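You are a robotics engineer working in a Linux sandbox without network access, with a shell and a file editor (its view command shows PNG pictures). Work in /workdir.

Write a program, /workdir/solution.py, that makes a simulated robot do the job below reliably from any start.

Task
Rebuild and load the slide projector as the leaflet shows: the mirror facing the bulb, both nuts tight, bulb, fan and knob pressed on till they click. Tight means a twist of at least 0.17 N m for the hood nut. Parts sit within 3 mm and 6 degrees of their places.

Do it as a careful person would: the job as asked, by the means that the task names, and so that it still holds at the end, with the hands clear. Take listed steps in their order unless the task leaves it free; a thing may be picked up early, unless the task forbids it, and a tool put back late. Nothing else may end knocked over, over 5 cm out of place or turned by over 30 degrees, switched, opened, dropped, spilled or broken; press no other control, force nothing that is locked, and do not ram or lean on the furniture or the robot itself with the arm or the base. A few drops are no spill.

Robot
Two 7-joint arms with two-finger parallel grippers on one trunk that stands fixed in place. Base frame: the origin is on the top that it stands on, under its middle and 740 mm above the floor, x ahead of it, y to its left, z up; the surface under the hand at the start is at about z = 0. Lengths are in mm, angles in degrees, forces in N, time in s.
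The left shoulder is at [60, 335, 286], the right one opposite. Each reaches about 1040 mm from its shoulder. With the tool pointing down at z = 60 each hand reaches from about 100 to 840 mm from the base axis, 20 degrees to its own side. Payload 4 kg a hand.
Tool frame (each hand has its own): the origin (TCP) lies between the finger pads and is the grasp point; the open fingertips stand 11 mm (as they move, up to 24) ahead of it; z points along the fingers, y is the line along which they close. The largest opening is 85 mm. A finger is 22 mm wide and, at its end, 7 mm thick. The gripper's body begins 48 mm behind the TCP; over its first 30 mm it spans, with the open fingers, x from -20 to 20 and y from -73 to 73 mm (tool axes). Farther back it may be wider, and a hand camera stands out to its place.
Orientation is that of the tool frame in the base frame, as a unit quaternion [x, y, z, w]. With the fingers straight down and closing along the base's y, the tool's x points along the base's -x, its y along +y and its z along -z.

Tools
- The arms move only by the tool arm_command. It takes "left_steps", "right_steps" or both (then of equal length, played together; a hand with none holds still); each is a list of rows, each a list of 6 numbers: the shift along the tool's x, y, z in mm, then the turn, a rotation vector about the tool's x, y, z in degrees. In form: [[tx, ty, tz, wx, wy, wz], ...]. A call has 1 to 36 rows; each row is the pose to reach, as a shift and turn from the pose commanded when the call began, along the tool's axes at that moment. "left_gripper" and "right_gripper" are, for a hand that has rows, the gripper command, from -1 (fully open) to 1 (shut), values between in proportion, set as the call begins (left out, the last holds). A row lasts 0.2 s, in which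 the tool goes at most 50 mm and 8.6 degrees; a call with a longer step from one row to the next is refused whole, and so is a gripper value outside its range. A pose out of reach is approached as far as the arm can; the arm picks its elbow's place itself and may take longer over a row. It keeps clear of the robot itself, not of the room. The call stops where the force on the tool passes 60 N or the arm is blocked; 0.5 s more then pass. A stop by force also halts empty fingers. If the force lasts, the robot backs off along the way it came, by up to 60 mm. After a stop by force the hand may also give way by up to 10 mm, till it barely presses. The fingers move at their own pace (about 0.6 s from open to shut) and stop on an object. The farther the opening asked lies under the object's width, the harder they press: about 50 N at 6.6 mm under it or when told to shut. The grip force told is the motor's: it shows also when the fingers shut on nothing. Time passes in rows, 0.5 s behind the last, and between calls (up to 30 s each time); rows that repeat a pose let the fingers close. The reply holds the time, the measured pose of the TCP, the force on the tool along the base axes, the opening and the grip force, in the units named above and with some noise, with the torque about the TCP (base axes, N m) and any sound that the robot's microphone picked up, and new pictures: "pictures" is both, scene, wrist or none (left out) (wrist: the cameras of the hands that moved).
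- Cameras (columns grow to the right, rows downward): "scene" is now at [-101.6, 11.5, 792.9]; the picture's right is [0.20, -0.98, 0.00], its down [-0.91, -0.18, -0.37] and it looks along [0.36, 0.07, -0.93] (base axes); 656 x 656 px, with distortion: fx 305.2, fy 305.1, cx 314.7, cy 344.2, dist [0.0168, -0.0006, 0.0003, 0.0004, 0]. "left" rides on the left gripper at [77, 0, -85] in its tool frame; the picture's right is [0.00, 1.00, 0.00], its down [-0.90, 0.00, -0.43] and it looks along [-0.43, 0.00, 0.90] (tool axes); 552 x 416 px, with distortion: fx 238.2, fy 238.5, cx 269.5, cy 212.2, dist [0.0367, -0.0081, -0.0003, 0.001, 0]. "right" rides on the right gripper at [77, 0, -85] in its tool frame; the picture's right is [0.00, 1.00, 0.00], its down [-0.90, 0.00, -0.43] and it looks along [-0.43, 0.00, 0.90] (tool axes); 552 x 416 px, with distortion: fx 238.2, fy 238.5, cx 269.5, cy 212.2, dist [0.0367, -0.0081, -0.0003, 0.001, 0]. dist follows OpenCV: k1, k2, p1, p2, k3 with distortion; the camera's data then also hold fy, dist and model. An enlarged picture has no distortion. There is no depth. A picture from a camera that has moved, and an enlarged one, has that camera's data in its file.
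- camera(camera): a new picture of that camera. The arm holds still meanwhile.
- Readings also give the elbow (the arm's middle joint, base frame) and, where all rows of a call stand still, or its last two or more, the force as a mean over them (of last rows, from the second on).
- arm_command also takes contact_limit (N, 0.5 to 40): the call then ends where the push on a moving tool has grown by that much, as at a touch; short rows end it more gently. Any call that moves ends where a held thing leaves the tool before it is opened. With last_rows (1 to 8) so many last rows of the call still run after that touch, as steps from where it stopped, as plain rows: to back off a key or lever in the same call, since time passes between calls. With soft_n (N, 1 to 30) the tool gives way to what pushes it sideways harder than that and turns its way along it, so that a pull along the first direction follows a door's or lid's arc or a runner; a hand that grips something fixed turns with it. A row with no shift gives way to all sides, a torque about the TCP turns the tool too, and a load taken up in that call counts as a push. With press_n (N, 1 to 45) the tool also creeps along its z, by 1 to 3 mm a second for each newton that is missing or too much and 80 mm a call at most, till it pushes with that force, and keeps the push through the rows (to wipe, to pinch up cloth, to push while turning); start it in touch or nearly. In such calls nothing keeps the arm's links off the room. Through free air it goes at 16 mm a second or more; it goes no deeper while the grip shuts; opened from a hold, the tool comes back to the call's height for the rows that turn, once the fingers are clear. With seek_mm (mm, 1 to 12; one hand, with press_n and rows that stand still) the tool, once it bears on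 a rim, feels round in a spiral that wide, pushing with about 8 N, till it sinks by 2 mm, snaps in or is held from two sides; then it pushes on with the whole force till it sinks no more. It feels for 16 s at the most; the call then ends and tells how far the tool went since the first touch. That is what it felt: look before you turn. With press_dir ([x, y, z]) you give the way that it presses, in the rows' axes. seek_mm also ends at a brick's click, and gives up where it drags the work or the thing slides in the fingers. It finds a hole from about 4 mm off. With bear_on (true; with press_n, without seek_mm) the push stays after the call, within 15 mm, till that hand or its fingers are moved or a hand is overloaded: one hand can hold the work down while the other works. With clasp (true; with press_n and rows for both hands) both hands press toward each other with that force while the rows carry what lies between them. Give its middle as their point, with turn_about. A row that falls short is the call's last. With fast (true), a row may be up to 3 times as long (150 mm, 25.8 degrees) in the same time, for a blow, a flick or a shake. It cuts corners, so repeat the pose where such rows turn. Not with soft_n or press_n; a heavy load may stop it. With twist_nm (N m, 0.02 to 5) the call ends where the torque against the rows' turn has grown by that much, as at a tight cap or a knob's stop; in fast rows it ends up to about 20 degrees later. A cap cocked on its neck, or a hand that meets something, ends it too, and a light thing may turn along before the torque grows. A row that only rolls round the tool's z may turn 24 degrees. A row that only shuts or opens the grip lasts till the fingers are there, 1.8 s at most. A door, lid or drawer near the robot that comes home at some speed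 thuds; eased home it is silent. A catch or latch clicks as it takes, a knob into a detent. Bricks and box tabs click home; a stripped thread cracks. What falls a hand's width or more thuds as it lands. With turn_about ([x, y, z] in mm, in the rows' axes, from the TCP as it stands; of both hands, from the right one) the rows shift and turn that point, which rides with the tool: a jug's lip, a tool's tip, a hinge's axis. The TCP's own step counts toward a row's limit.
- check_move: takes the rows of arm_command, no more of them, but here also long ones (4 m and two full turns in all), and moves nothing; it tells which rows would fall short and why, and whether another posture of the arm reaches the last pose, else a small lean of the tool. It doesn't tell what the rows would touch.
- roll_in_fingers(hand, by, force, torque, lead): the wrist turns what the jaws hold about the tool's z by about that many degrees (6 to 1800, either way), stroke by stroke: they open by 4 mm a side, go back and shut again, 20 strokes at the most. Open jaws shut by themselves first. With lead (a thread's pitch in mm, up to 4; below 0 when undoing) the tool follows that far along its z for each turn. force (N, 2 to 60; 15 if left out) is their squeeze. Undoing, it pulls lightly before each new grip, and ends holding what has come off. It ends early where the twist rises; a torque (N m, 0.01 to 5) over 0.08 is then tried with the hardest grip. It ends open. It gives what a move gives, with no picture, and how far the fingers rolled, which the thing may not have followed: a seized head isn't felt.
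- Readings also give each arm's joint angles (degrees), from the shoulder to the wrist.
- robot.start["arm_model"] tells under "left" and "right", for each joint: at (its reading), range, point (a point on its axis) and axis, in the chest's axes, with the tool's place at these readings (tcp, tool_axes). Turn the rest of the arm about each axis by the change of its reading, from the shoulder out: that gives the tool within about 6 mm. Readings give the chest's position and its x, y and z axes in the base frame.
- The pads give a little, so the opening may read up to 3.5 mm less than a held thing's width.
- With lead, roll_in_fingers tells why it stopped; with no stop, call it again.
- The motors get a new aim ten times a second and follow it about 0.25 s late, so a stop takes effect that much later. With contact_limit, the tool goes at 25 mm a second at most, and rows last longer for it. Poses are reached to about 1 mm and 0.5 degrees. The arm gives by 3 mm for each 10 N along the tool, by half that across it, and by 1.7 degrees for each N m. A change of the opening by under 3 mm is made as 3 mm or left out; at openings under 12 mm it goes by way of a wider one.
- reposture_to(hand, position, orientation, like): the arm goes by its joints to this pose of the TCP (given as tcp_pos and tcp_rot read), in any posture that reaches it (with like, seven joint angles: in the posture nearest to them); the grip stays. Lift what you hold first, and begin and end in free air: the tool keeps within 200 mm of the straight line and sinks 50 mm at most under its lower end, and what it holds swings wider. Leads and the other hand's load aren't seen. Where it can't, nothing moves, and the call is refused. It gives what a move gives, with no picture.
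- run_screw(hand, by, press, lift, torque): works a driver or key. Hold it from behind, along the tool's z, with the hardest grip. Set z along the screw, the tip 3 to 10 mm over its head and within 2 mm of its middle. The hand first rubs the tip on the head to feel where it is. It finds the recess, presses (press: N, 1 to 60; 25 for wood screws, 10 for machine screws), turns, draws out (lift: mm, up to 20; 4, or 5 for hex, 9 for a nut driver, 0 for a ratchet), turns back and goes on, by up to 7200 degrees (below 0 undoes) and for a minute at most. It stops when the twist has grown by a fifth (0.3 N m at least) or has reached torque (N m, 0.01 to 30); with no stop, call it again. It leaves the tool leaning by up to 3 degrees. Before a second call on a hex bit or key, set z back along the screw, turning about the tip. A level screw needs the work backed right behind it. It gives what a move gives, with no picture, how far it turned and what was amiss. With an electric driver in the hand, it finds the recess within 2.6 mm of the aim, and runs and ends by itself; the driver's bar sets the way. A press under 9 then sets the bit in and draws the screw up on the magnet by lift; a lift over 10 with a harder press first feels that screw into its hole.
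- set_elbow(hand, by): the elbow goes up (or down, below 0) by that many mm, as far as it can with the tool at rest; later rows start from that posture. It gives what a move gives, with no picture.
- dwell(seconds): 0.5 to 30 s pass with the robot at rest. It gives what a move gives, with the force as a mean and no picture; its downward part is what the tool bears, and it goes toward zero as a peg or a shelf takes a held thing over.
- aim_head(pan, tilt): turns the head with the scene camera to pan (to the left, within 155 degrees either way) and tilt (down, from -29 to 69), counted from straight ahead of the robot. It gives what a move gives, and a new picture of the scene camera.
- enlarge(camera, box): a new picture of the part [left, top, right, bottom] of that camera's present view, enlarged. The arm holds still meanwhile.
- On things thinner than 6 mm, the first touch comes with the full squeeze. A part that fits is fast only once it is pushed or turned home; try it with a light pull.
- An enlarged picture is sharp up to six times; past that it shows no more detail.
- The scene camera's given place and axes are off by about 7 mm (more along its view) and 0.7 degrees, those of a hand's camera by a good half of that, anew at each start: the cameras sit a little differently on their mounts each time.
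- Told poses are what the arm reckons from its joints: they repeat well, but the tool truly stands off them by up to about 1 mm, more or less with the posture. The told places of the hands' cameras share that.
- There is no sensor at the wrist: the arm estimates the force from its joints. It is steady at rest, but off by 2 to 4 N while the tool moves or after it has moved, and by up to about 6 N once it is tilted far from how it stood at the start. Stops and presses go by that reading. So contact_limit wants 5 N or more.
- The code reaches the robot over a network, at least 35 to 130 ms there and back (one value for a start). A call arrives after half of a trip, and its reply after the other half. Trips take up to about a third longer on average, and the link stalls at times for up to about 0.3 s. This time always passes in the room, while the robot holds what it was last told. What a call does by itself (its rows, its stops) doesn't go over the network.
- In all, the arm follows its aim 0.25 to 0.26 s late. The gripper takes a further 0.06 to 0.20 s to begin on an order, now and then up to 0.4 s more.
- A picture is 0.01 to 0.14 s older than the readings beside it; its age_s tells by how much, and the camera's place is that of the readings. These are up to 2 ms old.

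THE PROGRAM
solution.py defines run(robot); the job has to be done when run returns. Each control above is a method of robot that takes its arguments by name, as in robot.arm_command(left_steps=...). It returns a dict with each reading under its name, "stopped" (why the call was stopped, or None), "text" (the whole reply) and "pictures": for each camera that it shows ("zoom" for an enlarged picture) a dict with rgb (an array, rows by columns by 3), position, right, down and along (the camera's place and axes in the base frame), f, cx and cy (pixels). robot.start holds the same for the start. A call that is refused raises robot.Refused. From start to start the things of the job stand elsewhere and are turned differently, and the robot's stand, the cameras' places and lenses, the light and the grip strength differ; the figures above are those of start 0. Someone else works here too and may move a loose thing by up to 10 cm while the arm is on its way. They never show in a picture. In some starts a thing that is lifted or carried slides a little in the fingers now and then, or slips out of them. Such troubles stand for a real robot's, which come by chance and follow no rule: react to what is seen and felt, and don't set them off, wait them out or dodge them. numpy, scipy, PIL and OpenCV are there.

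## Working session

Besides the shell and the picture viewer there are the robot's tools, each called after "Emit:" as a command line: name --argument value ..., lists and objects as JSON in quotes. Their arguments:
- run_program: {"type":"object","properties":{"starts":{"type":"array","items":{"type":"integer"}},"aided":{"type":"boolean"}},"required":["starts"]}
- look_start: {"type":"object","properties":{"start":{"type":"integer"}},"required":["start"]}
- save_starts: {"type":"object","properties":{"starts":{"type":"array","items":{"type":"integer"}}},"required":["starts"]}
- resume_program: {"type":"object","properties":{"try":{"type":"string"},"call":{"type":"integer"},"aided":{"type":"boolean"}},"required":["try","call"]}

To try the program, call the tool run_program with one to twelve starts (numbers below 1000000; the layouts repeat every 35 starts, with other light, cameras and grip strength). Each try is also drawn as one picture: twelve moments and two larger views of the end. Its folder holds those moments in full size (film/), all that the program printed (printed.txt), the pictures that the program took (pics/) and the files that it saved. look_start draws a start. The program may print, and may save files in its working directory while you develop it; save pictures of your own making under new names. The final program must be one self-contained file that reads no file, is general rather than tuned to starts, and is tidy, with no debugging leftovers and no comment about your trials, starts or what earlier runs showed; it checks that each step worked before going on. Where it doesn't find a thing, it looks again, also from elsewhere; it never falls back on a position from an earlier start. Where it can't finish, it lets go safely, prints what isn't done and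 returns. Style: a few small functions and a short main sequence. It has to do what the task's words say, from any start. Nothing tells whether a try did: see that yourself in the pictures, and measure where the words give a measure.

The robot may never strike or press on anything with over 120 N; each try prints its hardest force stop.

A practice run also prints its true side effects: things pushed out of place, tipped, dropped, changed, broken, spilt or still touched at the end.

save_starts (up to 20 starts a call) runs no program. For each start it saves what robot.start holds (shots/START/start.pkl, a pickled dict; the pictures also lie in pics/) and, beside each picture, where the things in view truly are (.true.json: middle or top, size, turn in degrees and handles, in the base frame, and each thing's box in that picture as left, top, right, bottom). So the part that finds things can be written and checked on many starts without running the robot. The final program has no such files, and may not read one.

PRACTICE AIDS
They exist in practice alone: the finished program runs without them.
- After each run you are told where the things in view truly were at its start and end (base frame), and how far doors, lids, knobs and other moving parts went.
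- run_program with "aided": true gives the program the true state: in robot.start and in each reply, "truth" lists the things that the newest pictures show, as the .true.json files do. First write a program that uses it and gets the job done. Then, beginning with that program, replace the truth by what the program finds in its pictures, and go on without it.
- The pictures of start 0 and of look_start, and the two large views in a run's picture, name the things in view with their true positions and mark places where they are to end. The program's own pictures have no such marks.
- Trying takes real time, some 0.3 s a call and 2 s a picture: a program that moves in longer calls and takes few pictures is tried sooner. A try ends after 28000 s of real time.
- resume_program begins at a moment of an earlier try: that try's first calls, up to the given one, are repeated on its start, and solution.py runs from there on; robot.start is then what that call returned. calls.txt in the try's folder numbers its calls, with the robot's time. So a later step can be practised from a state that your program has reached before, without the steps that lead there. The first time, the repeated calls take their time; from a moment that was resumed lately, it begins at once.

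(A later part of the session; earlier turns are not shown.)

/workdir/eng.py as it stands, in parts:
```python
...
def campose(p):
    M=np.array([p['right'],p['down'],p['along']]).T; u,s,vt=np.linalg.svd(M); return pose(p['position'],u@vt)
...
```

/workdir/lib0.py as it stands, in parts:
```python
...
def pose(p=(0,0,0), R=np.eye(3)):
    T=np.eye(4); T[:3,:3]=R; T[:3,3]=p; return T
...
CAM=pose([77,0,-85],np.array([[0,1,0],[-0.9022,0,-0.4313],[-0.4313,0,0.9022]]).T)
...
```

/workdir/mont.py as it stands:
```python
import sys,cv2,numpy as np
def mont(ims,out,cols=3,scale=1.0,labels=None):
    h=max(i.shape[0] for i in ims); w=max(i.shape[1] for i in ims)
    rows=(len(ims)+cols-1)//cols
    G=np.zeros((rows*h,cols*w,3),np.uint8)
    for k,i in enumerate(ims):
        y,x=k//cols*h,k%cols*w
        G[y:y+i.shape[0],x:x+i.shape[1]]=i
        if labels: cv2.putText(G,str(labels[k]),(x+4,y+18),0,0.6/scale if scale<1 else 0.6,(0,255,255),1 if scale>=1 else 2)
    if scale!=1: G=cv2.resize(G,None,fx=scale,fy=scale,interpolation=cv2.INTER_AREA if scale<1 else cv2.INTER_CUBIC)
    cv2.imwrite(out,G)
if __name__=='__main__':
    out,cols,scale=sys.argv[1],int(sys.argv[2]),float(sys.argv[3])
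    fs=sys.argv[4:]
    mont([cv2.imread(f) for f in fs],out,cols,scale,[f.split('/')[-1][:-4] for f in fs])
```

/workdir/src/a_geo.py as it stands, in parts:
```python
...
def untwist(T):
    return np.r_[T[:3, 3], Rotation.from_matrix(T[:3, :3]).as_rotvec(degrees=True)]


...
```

Emit:
run_program --starts '[2,3,4,5,6,7,8,9,10,11]' --aided true

```text
start 2: the program ran to its end; ended at 131 s after 49 calls; force stops 0; side effects: none; picture: runs/011_start2/film.png
truly, at the start (base frame, mm): projector body middle [348.0, -25.0, 58.0], turned -95.0 degrees; red-framed mirror middle [160.0, 214.0, 29.0], turned -80.0 degrees; condenser lens middle [147.0, 285.0, 29.0], turned -80.0 degrees; green heat filter middle [154.0, 250.0, 29.0], turned -80.0 degrees; condenser lens middle [166.0, 179.0, 29.0], turned -80.0 degrees; lamp hood middle [452.0, 368.0, 40.0], turned -10.0 degrees; projection lens middle [541.0, -359.0, 23.0], turned -89.0 degrees; slide magazine middle [109.0, -70.0, 13.0], turned -105.0 degrees; white photo slide middle [287.0, -325.0, 31.0], turned -90.0 degrees; blue photo slide middle [288.0, -229.0, 31.0], turned -90.0 degrees; yellow photo slide middle [287.0, -389.0, 31.0], turned -90.0 degrees; green photo slide middle [288.0, -261.0, 31.0], turned -90.0 degrees; red photo slide middle [287.0, -357.0, 31.0], turned -90.0 degrees; orange photo slide middle [287.0, -293.0, 31.0], turned -90.0 degrees; projector bulb middle [460.0, 172.0, 9.0], turned -176.0 degrees; orange fan middle [143.0, 64.0, 16.0], turned 69.0 degrees
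truly, at the end (base frame, mm): projector body middle [348.0, -25.0, 58.0], turned -95.0 degrees; red-framed mirror middle [160.0, 214.0, 29.0], turned -80.0 degrees; condenser lens middle [147.0, 285.0, 29.0], turned -80.0 degrees; green heat filter middle [154.0, 250.0, 29.0], turned -80.0 degrees; condenser lens middle [166.0, 179.0, 29.0], turned -80.0 degrees; lamp hood middle [452.0, 368.0, 40.0], turned -10.0 degrees; projection lens middle [541.0, -359.0, 23.0], turned -89.0 degrees; slide magazine middle [109.0, -70.0, 13.0], turned -105.0 degrees; white photo slide middle [287.0, -325.0, 31.0], turned -90.0 degrees; blue photo slide middle [288.0, -229.0, 31.0], turned -90.0 degrees; yellow photo slide middle [287.0, -389.0, 31.0], turned -90.0 degrees; green photo slide middle [288.0, -261.0, 31.0], turned -90.0 degrees; red photo slide middle [287.0, -357.0, 31.0], turned -90.0 degrees; orange photo slide middle [287.0, -293.0, 31.0], turned -90.0 degrees; projector bulb middle [460.0, 172.0, 9.0], turned -176.0 degrees; orange fan middle [143.0, 64.0, 16.0], turned 69.0 degrees

start 3: the program ran to its end; ended at 122 s after 47 calls; force stops 0; side effects: none; picture: runs/011_start3/film.png
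truly, at the start (base frame, mm): projector body middle [230.0, 99.0, 58.0], turned 84.0 degrees; red-framed mirror middle [255.0, 451.0, 29.0], turned -92.0 degrees; condenser lens middle [258.0, 523.0, 29.0], turned -92.0 degrees; green heat filter middle [257.0, 487.0, 29.0], turned -92.0 degrees; condenser lens middle [254.0, 415.0, 29.0], turned -92.0 degrees; lamp hood middle [538.0, 520.0, 40.0], turned 56.0 degrees; projection lens middle [444.0, -38.0, 23.0], turned 1.0 degrees; slide magazine middle [353.0, -156.0, 13.0], turned -105.0 degrees; white photo slide middle [187.0, -192.0, 31.0], turned -75.0 degrees; blue photo slide middle [163.0, -99.0, 31.0], turned -75.0 degrees; yellow photo slide middle [204.0, -254.0, 31.0], turned -75.0 degrees; green photo slide middle [171.0, -130.0, 31.0], turned -75.0 degrees; red photo slide middle [195.0, -223.0, 31.0], turned -75.0 degrees; orange photo slide middle [179.0, -161.0, 31.0], turned -75.0 degrees; projector bulb middle [456.0, 213.0, 9.0], turned -75.0 degrees; orange fan middle [285.0, 319.0, 16.0], turned -43.0 degrees
truly, at the end (base frame, mm): projector body middle [230.0, 99.0, 58.0], turned 84.0 degrees; red-framed mirror middle [255.0, 451.0, 29.0], turned -92.0 degrees; condenser lens middle [258.0, 523.0, 29.0], turned -92.0 degrees; green heat filter middle [257.0, 487.0, 29.0], turned -92.0 degrees; condenser lens middle [254.0, 415.0, 29.0], turned -92.0 degrees; lamp hood middle [538.0, 520.0, 40.0], turned 56.0 degrees; projection lens middle [444.0, -38.0, 23.0], turned 1.0 degrees; slide magazine middle [353.0, -156.0, 13.0], turned -105.0 degrees; white photo slide middle [187.0, -192.0, 31.0], turned -75.0 degrees; blue photo slide middle [163.0, -99.0, 31.0], turned -75.0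 degrees; yellow photo slide middle [204.0, -254.0, 31.0], turned -75.0 degrees; green photo slide middle [171.0, -130.0, 31.0], turned -75.0 degrees; red photo slide middle [195.0, -223.0, 31.0], turned -75.0 degrees; orange photo slide middle [179.0, -161.0, 31.0], turned -75.0 degrees; projector bulb middle [456.0, 213.0, 9.0], turned -75.0 degrees; orange fan middle [285.0, 319.0, 16.0], turned -43.0 degrees

start 4: the program ran to its end; ended at 124 s after 49 calls; force stops 0; side effects: none; picture: runs/011_start4/film.png
truly, at the start (base frame, mm): projector body middle [285.0, 97.0, 58.0], turned 179.0 degrees; red-framed mirror middle [265.0, 352.0, 29.0], turned -90.0 degrees; condenser lens middle [265.0, 424.0, 29.0], turned -90.0 degrees; green heat filter middle [265.0, 388.0, 29.0], turned -90.0 degrees; condenser lens middle [265.0, 316.0, 29.0], turned -90.0 degrees; lamp hood middle [443.0, 449.0, 40.0], turned 35.0 degrees; projection lens middle [543.0, -381.0, 23.0], turned 57.0 degrees; slide magazine middle [310.0, -169.0, 13.0], turned -62.0 degrees; white photo slide middle [206.0, -253.0, 31.0], turned -90.0 degrees; blue photo slide middle [205.0, -157.0, 31.0], turned -90.0 degrees; yellow photo slide middle [206.0, -317.0, 31.0], turned -90.0 degrees; green photo slide middle [206.0, -189.0, 31.0], turned -90.0 degrees; red photo slide middle [206.0, -285.0, 31.0], turned -90.0 degrees; orange photo slide middle [206.0, -221.0, 31.0], turned -90.0 degrees; projector bulb middle [436.0, 241.0, 9.0], turned -116.0 degrees; orange fan middle [164.0, 263.0, 16.0], turned 0.0 degrees
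truly, at the end (base frame, mm): projector body middle [285.0, 97.0, 58.0], turned 179.0 degrees; red-framed mirror middle [265.0, 352.0, 29.0], turned -90.0 degrees; condenser lens middle [265.0, 424.0, 29.0], turned -90.0 degrees; green heat filter middle [265.0, 388.0, 29.0], turned -90.0 degrees; condenser lens middle [265.0, 316.0, 29.0], turned -90.0 degrees; lamp hood middle [443.0, 449.0, 40.0], turned 35.0 degrees; projection lens middle [543.0, -381.0, 23.0], turned 57.0 degrees; slide magazine middle [310.0, -169.0, 13.0], turned -62.0 degrees; white photo slide middle [206.0, -253.0, 31.0], turned -90.0 degrees; blue photo slide middle [205.0, -157.0, 31.0], turned -90.0 degrees; yellow photo slide middle [206.0, -317.0, 31.0], turned -90.0 degrees; green photo slide middle [206.0, -189.0, 31.0], turned -90.0 degrees; red photo slide middle [206.0, -285.0, 31.0], turned -90.0 degrees; orange photo slide middle [206.0, -221.0, 31.0], turned -90.0 degrees; projector bulb middle [436.0, 241.0, 9.0], turned -116.0 degrees; orange fan middle [164.0, 263.0, 16.0], turned 0.0 degrees

start 5: the program ran to its end; ended at 133 s after 49 calls; force stops 0; side effects: none; picture: runs/011_start5/film.png
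truly, at the start (base frame, mm): projector body middle [248.0, 57.0, 58.0], turned 176.0 degrees; red-framed mirror middle [248.0, 377.0, 29.0], turned -112.0 degrees; condenser lens middle [275.0, 444.0, 29.0], turned -112.0 degrees; green heat filter middle [261.0, 410.0, 29.0], turned -112.0 degrees; condenser lens middle [235.0, 344.0, 29.0], turned -112.0 degrees; lamp hood middle [594.0, 387.0, 40.0], turned 36.0 degrees; projection lens middle [409.0, -401.0, 23.0], turned -73.0 degrees; slide magazine middle [273.0, -150.0, 13.0], turned -115.0 degrees; white photo slide middle [154.0, -222.0, 31.0], turned -83.0 degrees; blue photo slide middle [143.0, -127.0, 31.0], turned -83.0 degrees; yellow photo slide middle [162.0, -286.0, 31.0], turned -83.0 degrees; green photo slide middle [147.0, -159.0, 31.0], turned -83.0 degrees; red photo slide middle [158.0, -254.0, 31.0], turned -83.0 degrees; orange photo slide middle [151.0, -190.0, 31.0], turned -83.0 degrees; projector bulb middle [310.0, 209.0, 9.0], turned -72.0 degrees; orange fan middle [109.0, 244.0, 16.0], turned 54.0 degrees
truly, at the end (base frame, mm): projector body middle [248.0, 57.0, 58.0], turned 176.0 degrees; red-framed mirror middle [248.0, 377.0, 29.0], turned -112.0 degrees; condenser lens middle [275.0, 444.0, 29.0], turned -112.0 degrees; green heat filter middle [261.0, 410.0, 29.0], turned -112.0 degrees; condenser lens middle [235.0, 344.0, 29.0], turned -112.0 degrees; lamp hood middle [594.0, 387.0, 40.0], turned 36.0 degrees; projection lens middle [409.0, -401.0, 23.0], turned -73.0 degrees; slide magazine middle [273.0, -150.0, 13.0], turned -115.0 degrees; white photo slide middle [154.0, -222.0, 31.0], turned -83.0 degrees; blue photo slide middle [143.0, -127.0, 31.0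], turned -83.0 degrees; yellow photo slide middle [162.0, -286.0, 31.0], turned -83.0 degrees; green photo slide middle [147.0, -159.0, 31.0], turned -83.0 degrees; red photo slide middle [158.0, -254.0, 31.0], turned -83.0 degrees; orange photo slide middle [151.0, -190.0, 31.0], turned -83.0 degrees; projector bulb middle [310.0, 209.0, 9.0], turned -72.0 degrees; orange fan middle [109.0, 244.0, 16.0], turned 54.0 degrees

start 6: the program ran to its end; ended at 134 s after 49 calls; force stops 0; side effects: none; picture: runs/011_start6/film.png
truly, at the start (base frame, mm): projector body middle [312.0, -32.0, 58.0], turned -90.0 degrees; red-framed mirror middle [158.0, 136.0, 29.0], turned -73.0 degrees; condenser lens middle [136.0, 205.0, 29.0], turned -73.0 degrees; green heat filter middle [147.0, 171.0, 29.0], turned -73.0 degrees; condenser lens middle [169.0, 102.0, 29.0], turned -73.0 degrees; lamp hood middle [529.0, 316.0, 40.0], turned -162.0 degrees; projection lens middle [245.0, -517.0, 23.0], turned -177.0 degrees; slide magazine middle [431.0, -556.0, 13.0], turned -133.0 degrees; white photo slide middle [275.0, -356.0, 31.0], turned -109.0 degrees; blue photo slide middle [306.0, -266.0, 31.0], turned -109.0 degrees; yellow photo slide middle [254.0, -417.0, 31.0], turned -109.0 degrees; green photo slide middle [296.0, -296.0, 31.0], turned -109.0 degrees; red photo slide middle [264.0, -386.0, 31.0], turned -109.0 degrees; orange photo slide middle [285.0, -326.0, 31.0], turned -109.0 degrees; projector bulb middle [457.0, 80.0, 9.0], turned 132.0 degrees; orange fan middle [315.0, 376.0, 16.0], turned 67.0 degrees
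truly, at the end (base frame, mm): projector body middle [312.0, -32.0, 58.0], turned -90.0 degrees; red-framed mirror middle [158.0, 136.0, 29.0], turned -73.0 degrees; condenser lens middle [136.0, 205.0, 29.0], turned -73.0 degrees; green heat filter middle [147.0, 171.0, 29.0], turned -73.0 degrees; condenser lens middle [169.0, 102.0, 29.0], turned -73.0 degrees; lamp hood middle [529.0, 316.0, 40.0], turned -162.0 degrees; projection lens middle [245.0, -517.0, 23.0], turned -177.0 degrees; slide magazine middle [431.0, -556.0, 13.0], turned -133.0 degrees; white photo slide middle [275.0, -356.0, 31.0], turned -109.0 degrees; blue photo slide middle [306.0, -266.0, 31.0], turned -109.0 degrees; yellow photo slide middle [254.0, -417.0, 31.0], turned -109.0 degrees; green photo slide middle [296.0, -296.0, 31.0], turned -109.0 degrees; red photo slide middle [264.0, -386.0, 31.0], turned -109.0 degrees; orange photo slide middle [285.0, -326.0, 31.0], turned -109.0 degrees; projector bulb middle [457.0, 80.0, 9.0], turned 132.0 degrees; orange fan middle [315.0, 376.0, 16.0], turned 67.0 degrees

start 7: the program ran to its end; ended at 124 s after 47 calls; force stops 0; side effects: none; picture: runs/011_start7/film.png
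truly, at the start (base frame, mm): projector body middle [287.0, 187.0, 58.0], turned -88.0 degrees; red-framed mirror middle [317.0, 486.0, 29.0], turned -75.0 degrees; condenser lens middle [299.0, 555.0, 29.0], turned -75.0 degrees; green heat filter middle [308.0, 520.0, 29.0], turned -75.0 degrees; condenser lens middle [327.0, 451.0, 29.0], turned -75.0 degrees; lamp hood middle [546.0, 523.0, 40.0], turned -1.0 degrees; projection lens middle [427.0, -194.0, 23.0], turned -78.0 degrees; slide magazine middle [328.0, -88.0, 13.0], turned -86.0 degrees; white photo slide middle [206.0, -127.0, 31.0], turned -96.0 degrees; blue photo slide middle [216.0, -31.0, 31.0], turned -96.0 degrees; yellow photo slide middle [199.0, -191.0, 31.0], turned -96.0 degrees; green photo slide middle [212.0, -63.0, 31.0], turned -96.0 degrees; red photo slide middle [202.0, -159.0, 31.0], turned -96.0 degrees; orange photo slide middle [209.0, -95.0, 31.0], turned -96.0 degrees; orange fan middle [469.0, 417.0, 16.0], turned -111.0 degrees; focus knob middle [402.0, -286.0, 9.0], turned 81.0 degrees
truly, at the end (base frame, mm): projector body middle [287.0, 187.0, 58.0], turned -88.0 degrees; red-framed mirror middle [317.0, 486.0, 29.0], turned -75.0 degrees; condenser lens middle [299.0, 555.0, 29.0], turned -75.0 degrees; green heat filter middle [308.0, 520.0, 29.0], turned -75.0 degrees; condenser lens middle [327.0, 451.0, 29.0], turned -75.0 degrees; lamp hood middle [546.0, 523.0, 40.0], turned -1.0 degrees; projection lens middle [427.0, -194.0, 23.0], turned -78.0 degrees; slide magazine middle [328.0, -88.0, 13.0], turned -86.0 degrees; white photo slide middle [206.0, -127.0, 31.0], turned -96.0 degrees; blue photo slide middle [216.0, -31.0, 31.0], turned -96.0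 degrees; yellow photo slide middle [199.0, -191.0, 31.0], turned -96.0 degrees; green photo slide middle [212.0, -63.0, 31.0], turned -96.0 degrees; red photo slide middle [202.0, -159.0, 31.0], turned -96.0 degrees; orange photo slide middle [209.0, -95.0, 31.0], turned -96.0 degrees; orange fan middle [469.0, 417.0, 16.0], turned -111.0 degrees; focus knob middle [402.0, -286.0, 9.0], turned 81.0 degrees

start 8: the program ran to its end; ended at 133 s after 47 calls; force stops 0; side effects: none; picture: runs/011_start8/film.png
truly, at the start (base frame, mm): projector body middle [377.0, 167.0, 58.0], turned -86.0 degrees; red-framed mirror middle [186.0, 365.0, 29.0], turned -71.0 degrees; green heat filter middle [174.0, 399.0, 29.0], turned -71.0 degrees; condenser lens middle [198.0, 331.0, 29.0], turned -71.0 degrees; lamp hood middle [540.0, 469.0, 40.0], turned -78.0 degrees; projection lens middle [474.0, -240.0, 23.0], turned 136.0 degrees; slide magazine middle [347.0, -79.0, 13.0], turned -108.0 degrees; white photo slide middle [164.0, -129.0, 31.0], turned -115.0 degrees; blue photo slide middle [205.0, -43.0, 31.0], turned -115.0 degrees; yellow photo slide middle [136.0, -187.0, 31.0], turned -115.0 degrees; green photo slide middle [191.0, -72.0, 31.0], turned -115.0 degrees; red photo slide middle [150.0, -158.0, 31.0], turned -115.0 degrees; orange photo slide middle [178.0, -100.0, 31.0], turned -115.0 degrees; orange fan middle [317.0, 485.0, 16.0], turned -5.0 degrees; focus knob middle [115.0, 164.0, 9.0], turned -143.0 degrees; hood nut middle [343.0, -288.0, 7.0], turned -5.0 degrees
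truly, at the end (base frame, mm): projector body middle [377.0, 167.0, 58.0], turned -86.0 degrees; red-framed mirror middle [186.0, 365.0, 29.0], turned -71.0 degrees; condenser lens middle [163.0, 433.0, 29.0], turned -71.0 degrees; green heat filter middle [174.0, 399.0, 29.0], turned -71.0 degrees; condenser lens middle [198.0, 331.0, 29.0], turned -71.0 degrees; lamp hood middle [540.0, 469.0, 40.0], turned -78.0 degrees; projection lens middle [474.0, -240.0, 23.0], turned 136.0 degrees; slide magazine middle [347.0, -79.0, 13.0], turned -108.0 degrees; white photo slide middle [164.0, -129.0, 31.0], turned -115.0 degrees; blue photo slide middle [205.0, -43.0, 31.0], turned -115.0 degrees; yellow photo slide middle [136.0, -187.0, 31.0], turned -115.0 degrees; green photo slide middle [191.0, -72.0, 31.0], turned -115.0 degrees; red photo slide middle [150.0, -158.0, 31.0], turned -115.0 degrees; orange photo slide middle [178.0, -100.0, 31.0], turned -115.0 degrees; projector bulb middle [228.0, 598.0, 9.0], turned 14.0 degrees; orange fan middle [317.0, 485.0, 16.0], turned -5.0 degrees

start 9: the program ran to its end; ended at 123 s after 49 calls; force stops 0; side effects: none; picture: runs/011_start9/film.png
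truly, at the start (base frame, mm): projector body middle [320.0, 90.0, 58.0], turned -179.0 degrees; red-framed mirror middle [272.0, 307.0, 29.0], turned -79.0 degrees; condenser lens middle [258.0, 378.0, 29.0], turned -79.0 degrees; green heat filter middle [265.0, 343.0, 29.0], turned -79.0 degrees; condenser lens middle [278.0, 272.0, 29.0], turned -79.0 degrees; lamp hood middle [586.0, 400.0, 40.0], turned 115.0 degrees; projection lens middle [307.0, -362.0, 23.0], turned 166.0 degrees; slide magazine middle [392.0, -267.0, 13.0], turned 89.0 degrees; white photo slide middle [285.0, -183.0, 31.0], turned -88.0 degrees; blue photo slide middle [281.0, -87.0, 31.0], turned -88.0 degrees; yellow photo slide middle [287.0, -247.0, 31.0], turned -88.0 degrees; green photo slide middle [282.0, -119.0, 31.0], turned -88.0 degrees; red photo slide middle [286.0, -215.0, 31.0], turned -88.0 degrees; orange photo slide middle [283.0, -151.0, 31.0], turned -88.0 degrees; projector bulb middle [333.0, 458.0, 9.0], turned 130.0 degrees; orange fan middle [149.0, 332.0, 16.0], turned 62.0 degrees
truly, at the end (base frame, mm): projector body middle [320.0, 90.0, 58.0], turned -179.0 degrees; red-framed mirror middle [272.0, 307.0, 29.0], turned -79.0 degrees; condenser lens middle [258.0, 378.0, 29.0], turned -79.0 degrees; green heat filter middle [265.0, 343.0, 29.0], turned -79.0 degrees; condenser lens middle [278.0, 272.0, 29.0], turned -79.0 degrees; lamp hood middle [586.0, 400.0, 40.0], turned 115.0 degrees; projection lens middle [307.0, -362.0, 23.0], turned 166.0 degrees; slide magazine middle [392.0, -267.0, 13.0], turned 89.0 degrees; white photo slide middle [285.0, -183.0, 31.0], turned -88.0 degrees; blue photo slide middle [281.0, -87.0, 31.0], turned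 -88.0 degrees; yellow photo slide middle [287.0, -247.0, 31.0], turned -88.0 degrees; green photo slide middle [282.0, -119.0, 31.0], turned -88.0 degrees; red photo slide middle [286.0, -215.0, 31.0], turned -88.0 degrees; orange photo slide middle [283.0, -151.0, 31.0], turned -88.0 degrees; projector bulb middle [333.0, 458.0, 9.0], turned 130.0 degrees; orange fan middle [149.0, 332.0, 16.0], turned 62.0 degrees

start 10: the program ran to its end; ended at 121 s after 49 calls; force stops 0; side effects: none; picture: runs/011_start10/film.png
truly, at the start (base frame, mm): projector body middle [330.0, 70.0, 58.0], turned -90.0 degrees; red-framed mirror middle [257.0, 397.0, 29.0], turned -122.0 degrees; condenser lens middle [295.0, 458.0, 29.0], turned -122.0 degrees; green heat filter middle [276.0, 427.0, 29.0], turned -122.0 degrees; condenser lens middle [238.0, 366.0, 29.0], turned -122.0 degrees; lamp hood middle [495.0, 377.0, 40.0], turned -103.0 degrees; projection lens middle [355.0, -261.0, 24.0], turned -133.0 degrees; slide magazine middle [204.0, -404.0, 13.0], turned 173.0 degrees; white photo slide middle [136.0, -148.0, 31.0], turned -57.0 degrees; blue photo slide middle [84.0, -68.0, 31.0], turned -57.0 degrees; yellow photo slide middle [170.0, -202.0, 31.0], turned -57.0 degrees; green photo slide middle [101.0, -95.0, 31.0], turned -57.0 degrees; red photo slide middle [153.0, -175.0, 31.0], turned -57.0 degrees; orange photo slide middle [118.0, -121.0, 31.0], turned -57.0 degrees; projector bulb middle [131.0, 14.0, 9.0], turned 167.0 degrees; orange fan middle [471.0, 186.0, 16.0], turned 58.0 degrees
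truly, at the end (base frame, mm): projector body middle [330.0, 70.0, 58.0], turned -90.0 degrees; red-framed mirror middle [257.0, 397.0, 29.0], turned -122.0 degrees; condenser lens middle [295.0, 458.0, 29.0], turned -122.0 degrees; green heat filter middle [276.0, 427.0, 29.0], turned -122.0 degrees; condenser lens middle [238.0, 366.0, 29.0], turned -122.0 degrees; lamp hood middle [495.0, 377.0, 40.0], turned -103.0 degrees; projection lens middle [355.0, -261.0, 24.0], turned -133.0 degrees; slide magazine middle [204.0, -404.0, 13.0], turned 173.0 degrees; white photo slide middle [136.0, -148.0, 31.0], turned -57.0 degrees; blue photo slide middle [84.0, -68.0, 31.0], turned -57.0 degrees; yellow photo slide middle [170.0, -202.0, 31.0], turned -57.0 degrees; green photo slide middle [101.0, -95.0, 31.0], turned -57.0 degrees; red photo slide middle [153.0, -175.0, 31.0], turned -57.0 degrees; orange photo slide middle [118.0, -121.0, 31.0], turned -57.0 degrees; projector bulb middle [131.0, 14.0, 9.0], turned 167.0 degrees; orange fan middle [471.0, 186.0, 16.0], turned 58.0 degrees

start 11: the program ran to its end; ended at 129 s after 47 calls; force stops 0; side effects: none; picture: runs/011_start11/film.png
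truly, at the start (base frame, mm): projector body middle [249.0, 85.0, 58.0], turned -7.0 degrees; red-framed mirror middle [246.0, 384.0, 29.0], turned -93.0 degrees; condenser lens middle [249.0, 456.0, 29.0], turned -93.0 degrees; green heat filter middle [248.0, 420.0, 29.0], turned -93.0 degrees; condenser lens middle [244.0, 348.0, 29.0], turned -93.0 degrees; lamp hood middle [550.0, 369.0, 40.0], turned -154.0 degrees; projection lens middle [465.0, 40.0, 23.0], turned 103.0 degrees; slide magazine middle [500.0, -282.0, 13.0], turned 84.0 degrees; white photo slide middle [327.0, -296.0, 31.0], turned -73.0 degrees; blue photo slide middle [299.0, -204.0, 31.0], turned -73.0 degrees; yellow photo slide middle [345.0, -357.0, 31.0], turned -73.0 degrees; green photo slide middle [308.0, -235.0, 31.0], turned -73.0 degrees; red photo slide middle [336.0, -327.0, 31.0], turned -73.0 degrees; orange photo slide middle [317.0, -265.0, 31.0], turned -73.0 degrees; projector bulb middle [291.0, 255.0, 9.0], turned 171.0 degrees; orange fan middle [378.0, 439.0, 16.0], turned 87.0 degrees
truly, at the end (base frame, mm): projector body middle [249.0, 85.0, 58.0], turned -7.0 degrees; red-framed mirror middle [246.0, 384.0, 29.0], turned -93.0 degrees; condenser lens middle [249.0, 456.0, 29.0], turned -93.0 degrees; green heat filter middle [248.0, 420.0, 29.0], turned -93.0 degrees; condenser lens middle [244.0, 348.0, 29.0], turned -93.0 degrees; lamp hood middle [550.0, 369.0, 40.0], turned -154.0 degrees; projection lens middle [465.0, 40.0, 23.0], turned 103.0 degrees; slide magazine middle [500.0, -282.0, 13.0], turned 84.0 degrees; white photo slide middle [327.0, -296.0, 31.0], turned -73.0 degrees; blue photo slide middle [299.0, -204.0, 31.0], turned -73.0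 degrees; yellow photo slide middle [345.0, -357.0, 31.0], turned -73.0 degrees; green photo slide middle [308.0, -235.0, 31.0], turned -73.0 degrees; red photo slide middle [336.0, -327.0, 31.0], turned -73.0 degrees; orange photo slide middle [317.0, -265.0, 31.0], turned -73.0 degrees; projector bulb middle [291.0, 255.0, 9.0], turned 171.0 degrees; orange fan middle [378.0, 439.0, 16.0], turned 87.0 degrees
```

```bash
cd /workdir
grep -l -E "refused|skip" runs/011*/log.txt | head -20; grep -h refused runs/011*/log.txt; python3 - <<'E'
import pickle,cv2,sys
from mont import mont
ims=[]
for s in range(2,12):
    V,_=pickle.load(open(f'runs/011_start{s}/views.pkl','rb')); ims+=[[v[4]['rgb'][130:520,80:600,::-1] for v in V if v[0]=='leaflet'][1]]
mont(ims,'tmp/m2.png',4,.9,list(range(2,12)))
E
```

```text
runs/011_start11/log.txt
runs/011_start3/log.txt
runs/011_start7/log.txt
runs/011_start8/log.txt
```

View /workdir/tmp/m2.png

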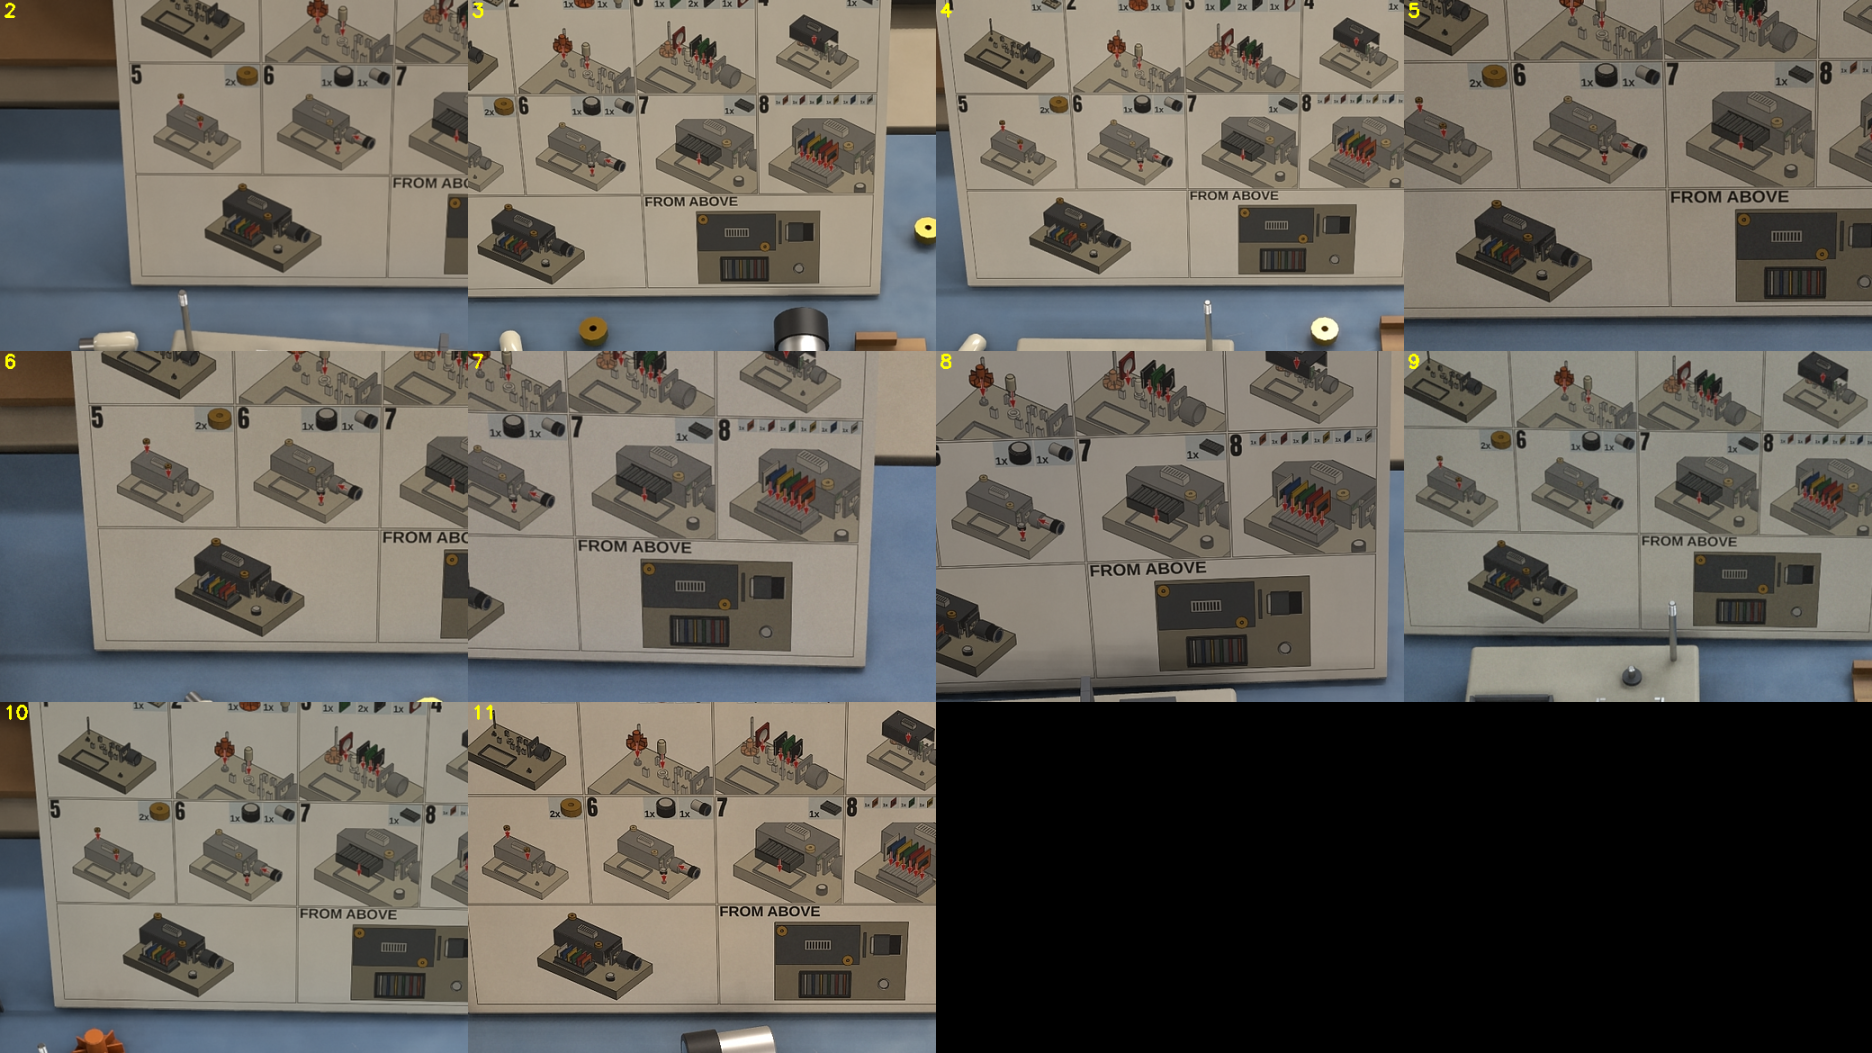

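```bash
cd /workdir
python3 - <<'E'
import pickle,sys
sys.path.insert(0,'src')
from a_geo import *
np.set_printoptions(suppress=True,precision=2,linewidth=200)
from eng import campose
from lib0 import pose,Rot,CAM
for s in range(12):
    st=pickle.load(open(f'shots/{s}/start.pkl','rb'))
    V,_=pickle.load(open(f'runs/01{0 if s<2 else 1}_start{s}/views.pkl','rb'))
    for h in ('left','right'):
        T=pose(st[h+'_tcp_pos'],Rot.from_quat(st[h+'_tcp_rot']).as_matrix()); p=st['pictures'][h]
        vs=[v for v in V if v[1]==h]
        E=np.array([untwist(inv(CAM)@inv(v[2])@campose(v[4])) for v in vs])
        # solve cam_pos = tcp + R e + b
        A=np.vstack([np.c_[(campose(v[4])@inv(CAM))[:3,:3],np.eye(3)] for v in vs]); y=np.concatenate([np.array(v[4]['position'])-v[2][:3,3] for v in vs])
        x=np.linalg.lstsq(A,y,rcond=None)[0]
        print(s,h,untwist(inv(CAM)@inv(T)@campose(p)),round(p['f'],1),p['cx'],p['cy'],'|',E[:,3:].mean(0),x,(A@x-y).std().round(2))
print(V[5][4].keys(),{k:v for k,v in V[5][4].items() if k!='rgb'})
E
```

```text
0 left [-0.05  0.33  1.16  0.01 -0.03  0.  ] 238.2 269.5 212.2 | [ 0.08  0.04 -0.04] [ 76.84   0.07 -84.46   0.72  -0.35  -0.53] 0.13
0 right [-0.85  0.    0.22 -0.01 -0.03  0.01] 238.2 269.5 212.2 | [ 0.08 -0.02 -0.05] [ 76.94   0.02 -84.08   0.35  -1.22   0.6 ] 0.15
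1 left [ 0.75 -0.39  0.97  0.13 -0.14  0.08] 238.2 269.5 212.2 | [ 0.02 -0.06  0.07] [ 76.96  -0.02 -84.33  -0.16   0.45  -0.32] 0.18
1 right [ 0.45  0.73  0.73  0.14 -0.08  0.06] 238.2 269.5 212.2 | [ 0.07 -0.02  0.11] [ 76.96  -0.1  -84.5    0.61   0.59   0.22] 0.17
2 left [0.08 0.68 1.05 0.05 0.06 0.07] 238.2 269.5 212.2 | [ 0.08 -0.02  0.01] [ 76.96   0.   -84.09   0.72   0.35  -0.29] 0.12
2 right [-0.6   0.77  0.48  0.03  0.03  0.01] 238.2 269.5 212.2 | [ 0.08 -0.    0.03] [ 76.86  -0.06 -84.31   1.09  -0.55   0.46] 0.14
3 left [ 0.56 -2.31  0.89  0.12 -0.04  0.  ] 238.2 269.5 212.2 | [ 0.06 -0.04 -0.05] [ 78.51   0.12 -83.7   -0.55   0.36  -0.4 ] 0.14
3 right [ 0.87  0.18  0.25  0.14 -0.05 -0.1 ] 238.2 269.5 212.2 | [ 0.02  0.03 -0.05] [ 77.1    0.06 -84.34   0.17   0.82   0.48] 0.19
4 left [ 0.55 -0.84  0.6   0.06 -0.04  0.13] 238.2 269.5 212.2 | [0.05 0.   0.11] [ 76.91  -0.15 -84.26  -0.59   0.4   -0.4 ] 0.17
4 right [ 1.1  -0.14 -0.24  0.02 -0.05  0.12] 238.2 269.5 212.2 | [ 0.05 -0.01  0.06] [ 77.04  -0.16 -84.89  -0.05   1.11  -0.19] 0.11
5 left [-0.2  -0.79  0.73 -0.02  0.02 -0.07] 238.2 269.5 212.2 | [ 0.07  0.04 -0.05] [ 77.01   0.05 -84.76  -0.46  -0.07  -0.71] 0.15
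5 right [ 0.66 -0.72 -0.18  0.01  0.03 -0.03] 238.2 269.5 212.2 | [ 0.08 -0.02 -0.04] [ 76.92  -0.01 -83.85  -0.66   0.67   0.87] 0.18
6 left [-0.27 -0.56  0.79  0.1   0.11 -0.01] 238.2 269.5 212.2 | [ 0.07  0.02 -0.11] [ 76.98   0.09 -84.01  -0.17  -0.57   0.1 ] 0.12
6 right [-0.3  -0.18 -0.15  0.12  0.08 -0.13] 238.2 269.5 212.2 | [ 0.03  0.05 -0.08] [ 76.98   0.04 -83.67  -0.81  -0.41   0.98] 0.22
7 left [ 0.15 -0.84  0.98  0.13 -0.02 -0.01] 238.2 269.5 212.2 | [ 0.05 -0.02 -0.05] [ 76.99   0.12 -84.74  -0.59   0.31  -0.62] 0.13
7 right [ 0.8  -0.49  0.16  0.12  0.04 -0.05] 238.2 269.5 212.2 | [ 0.06  0.01 -0.03] [ 76.96  -0.04 -84.78  -0.27   0.82  -0.15] 0.14
8 left [ 0.6  -0.7   0.77  0.03  0.08 -0.08] 238.2 269.5 212.2 | [ 0.08  0.03 -0.12] [ 76.94   0.12 -84.29  -0.36   0.38  -0.38] 0.12
8 right [ 0.9   0.18  0.31  0.01  0.09 -0.14] 238.2 269.5 212.2 | [ 0.05  0.05 -0.16] [ 77.14   0.09 -84.55   0.09   1.13   0.23] 0.23
9 left [0.13 0.25 1.34 0.06 0.05 0.05] 238.2 269.5 212.2 | [ 0.06 -0.03  0.07] [ 76.94  -0.14 -84.46   0.83  -0.2   -0.62] 0.2
9 right [-1.27  0.5   0.35  0.03  0.03  0.05] 238.2 269.5 212.2 | [ 0.04 -0.06  0.09] [ 76.94  -0.1  -84.16   0.43  -1.13   0.64] 0.17
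10 left [-0.17  0.07  1.25 -0.02  0.02  0.  ] 238.2 269.5 212.2 | [ 0.07  0.   -0.01] [ 76.88   0.08 -84.1    0.58  -0.2   -0.13] 0.15
10 right [-1.1   0.5   0.51  0.05  0.03 -0.04] 238.2 269.5 212.2 | [ 0.09  0.01 -0.01] [ 77.02   0.04 -84.5    0.43  -1.07   0.15] 0.15
11 left [-0.21  0.07  6.35  0.09  0.03  0.08] 238.2 269.5 212.2 | [ 0.03 -0.04  0.01] [ 74.63  -0.1  -79.65   0.3   -0.21  -0.26] 0.14
11 right [-1.19 -0.17  0.52  0.1   0.01 -0.  ] 238.2 269.5 212.2 | [0.07 0.   0.01] [ 76.98  -0.06 -84.02  -0.06  -1.03   0.73] 0.14
dict_keys(['position', 'right', 'down', 'along', 'f', 'cx', 'cy', 'age_s', 'rgb']) {'position': array([380.1,  28.6, 493.4]), 'right': array([ 1.,  0., -0.]), 'down': array([ 0.  , -0.96,  0.29]), 'along': array([-0.  , -0.29, -0.96]), 'f': 406.9, 'cx': 447.1, 'cy': 352.8, 'age_s': 0.039}
```

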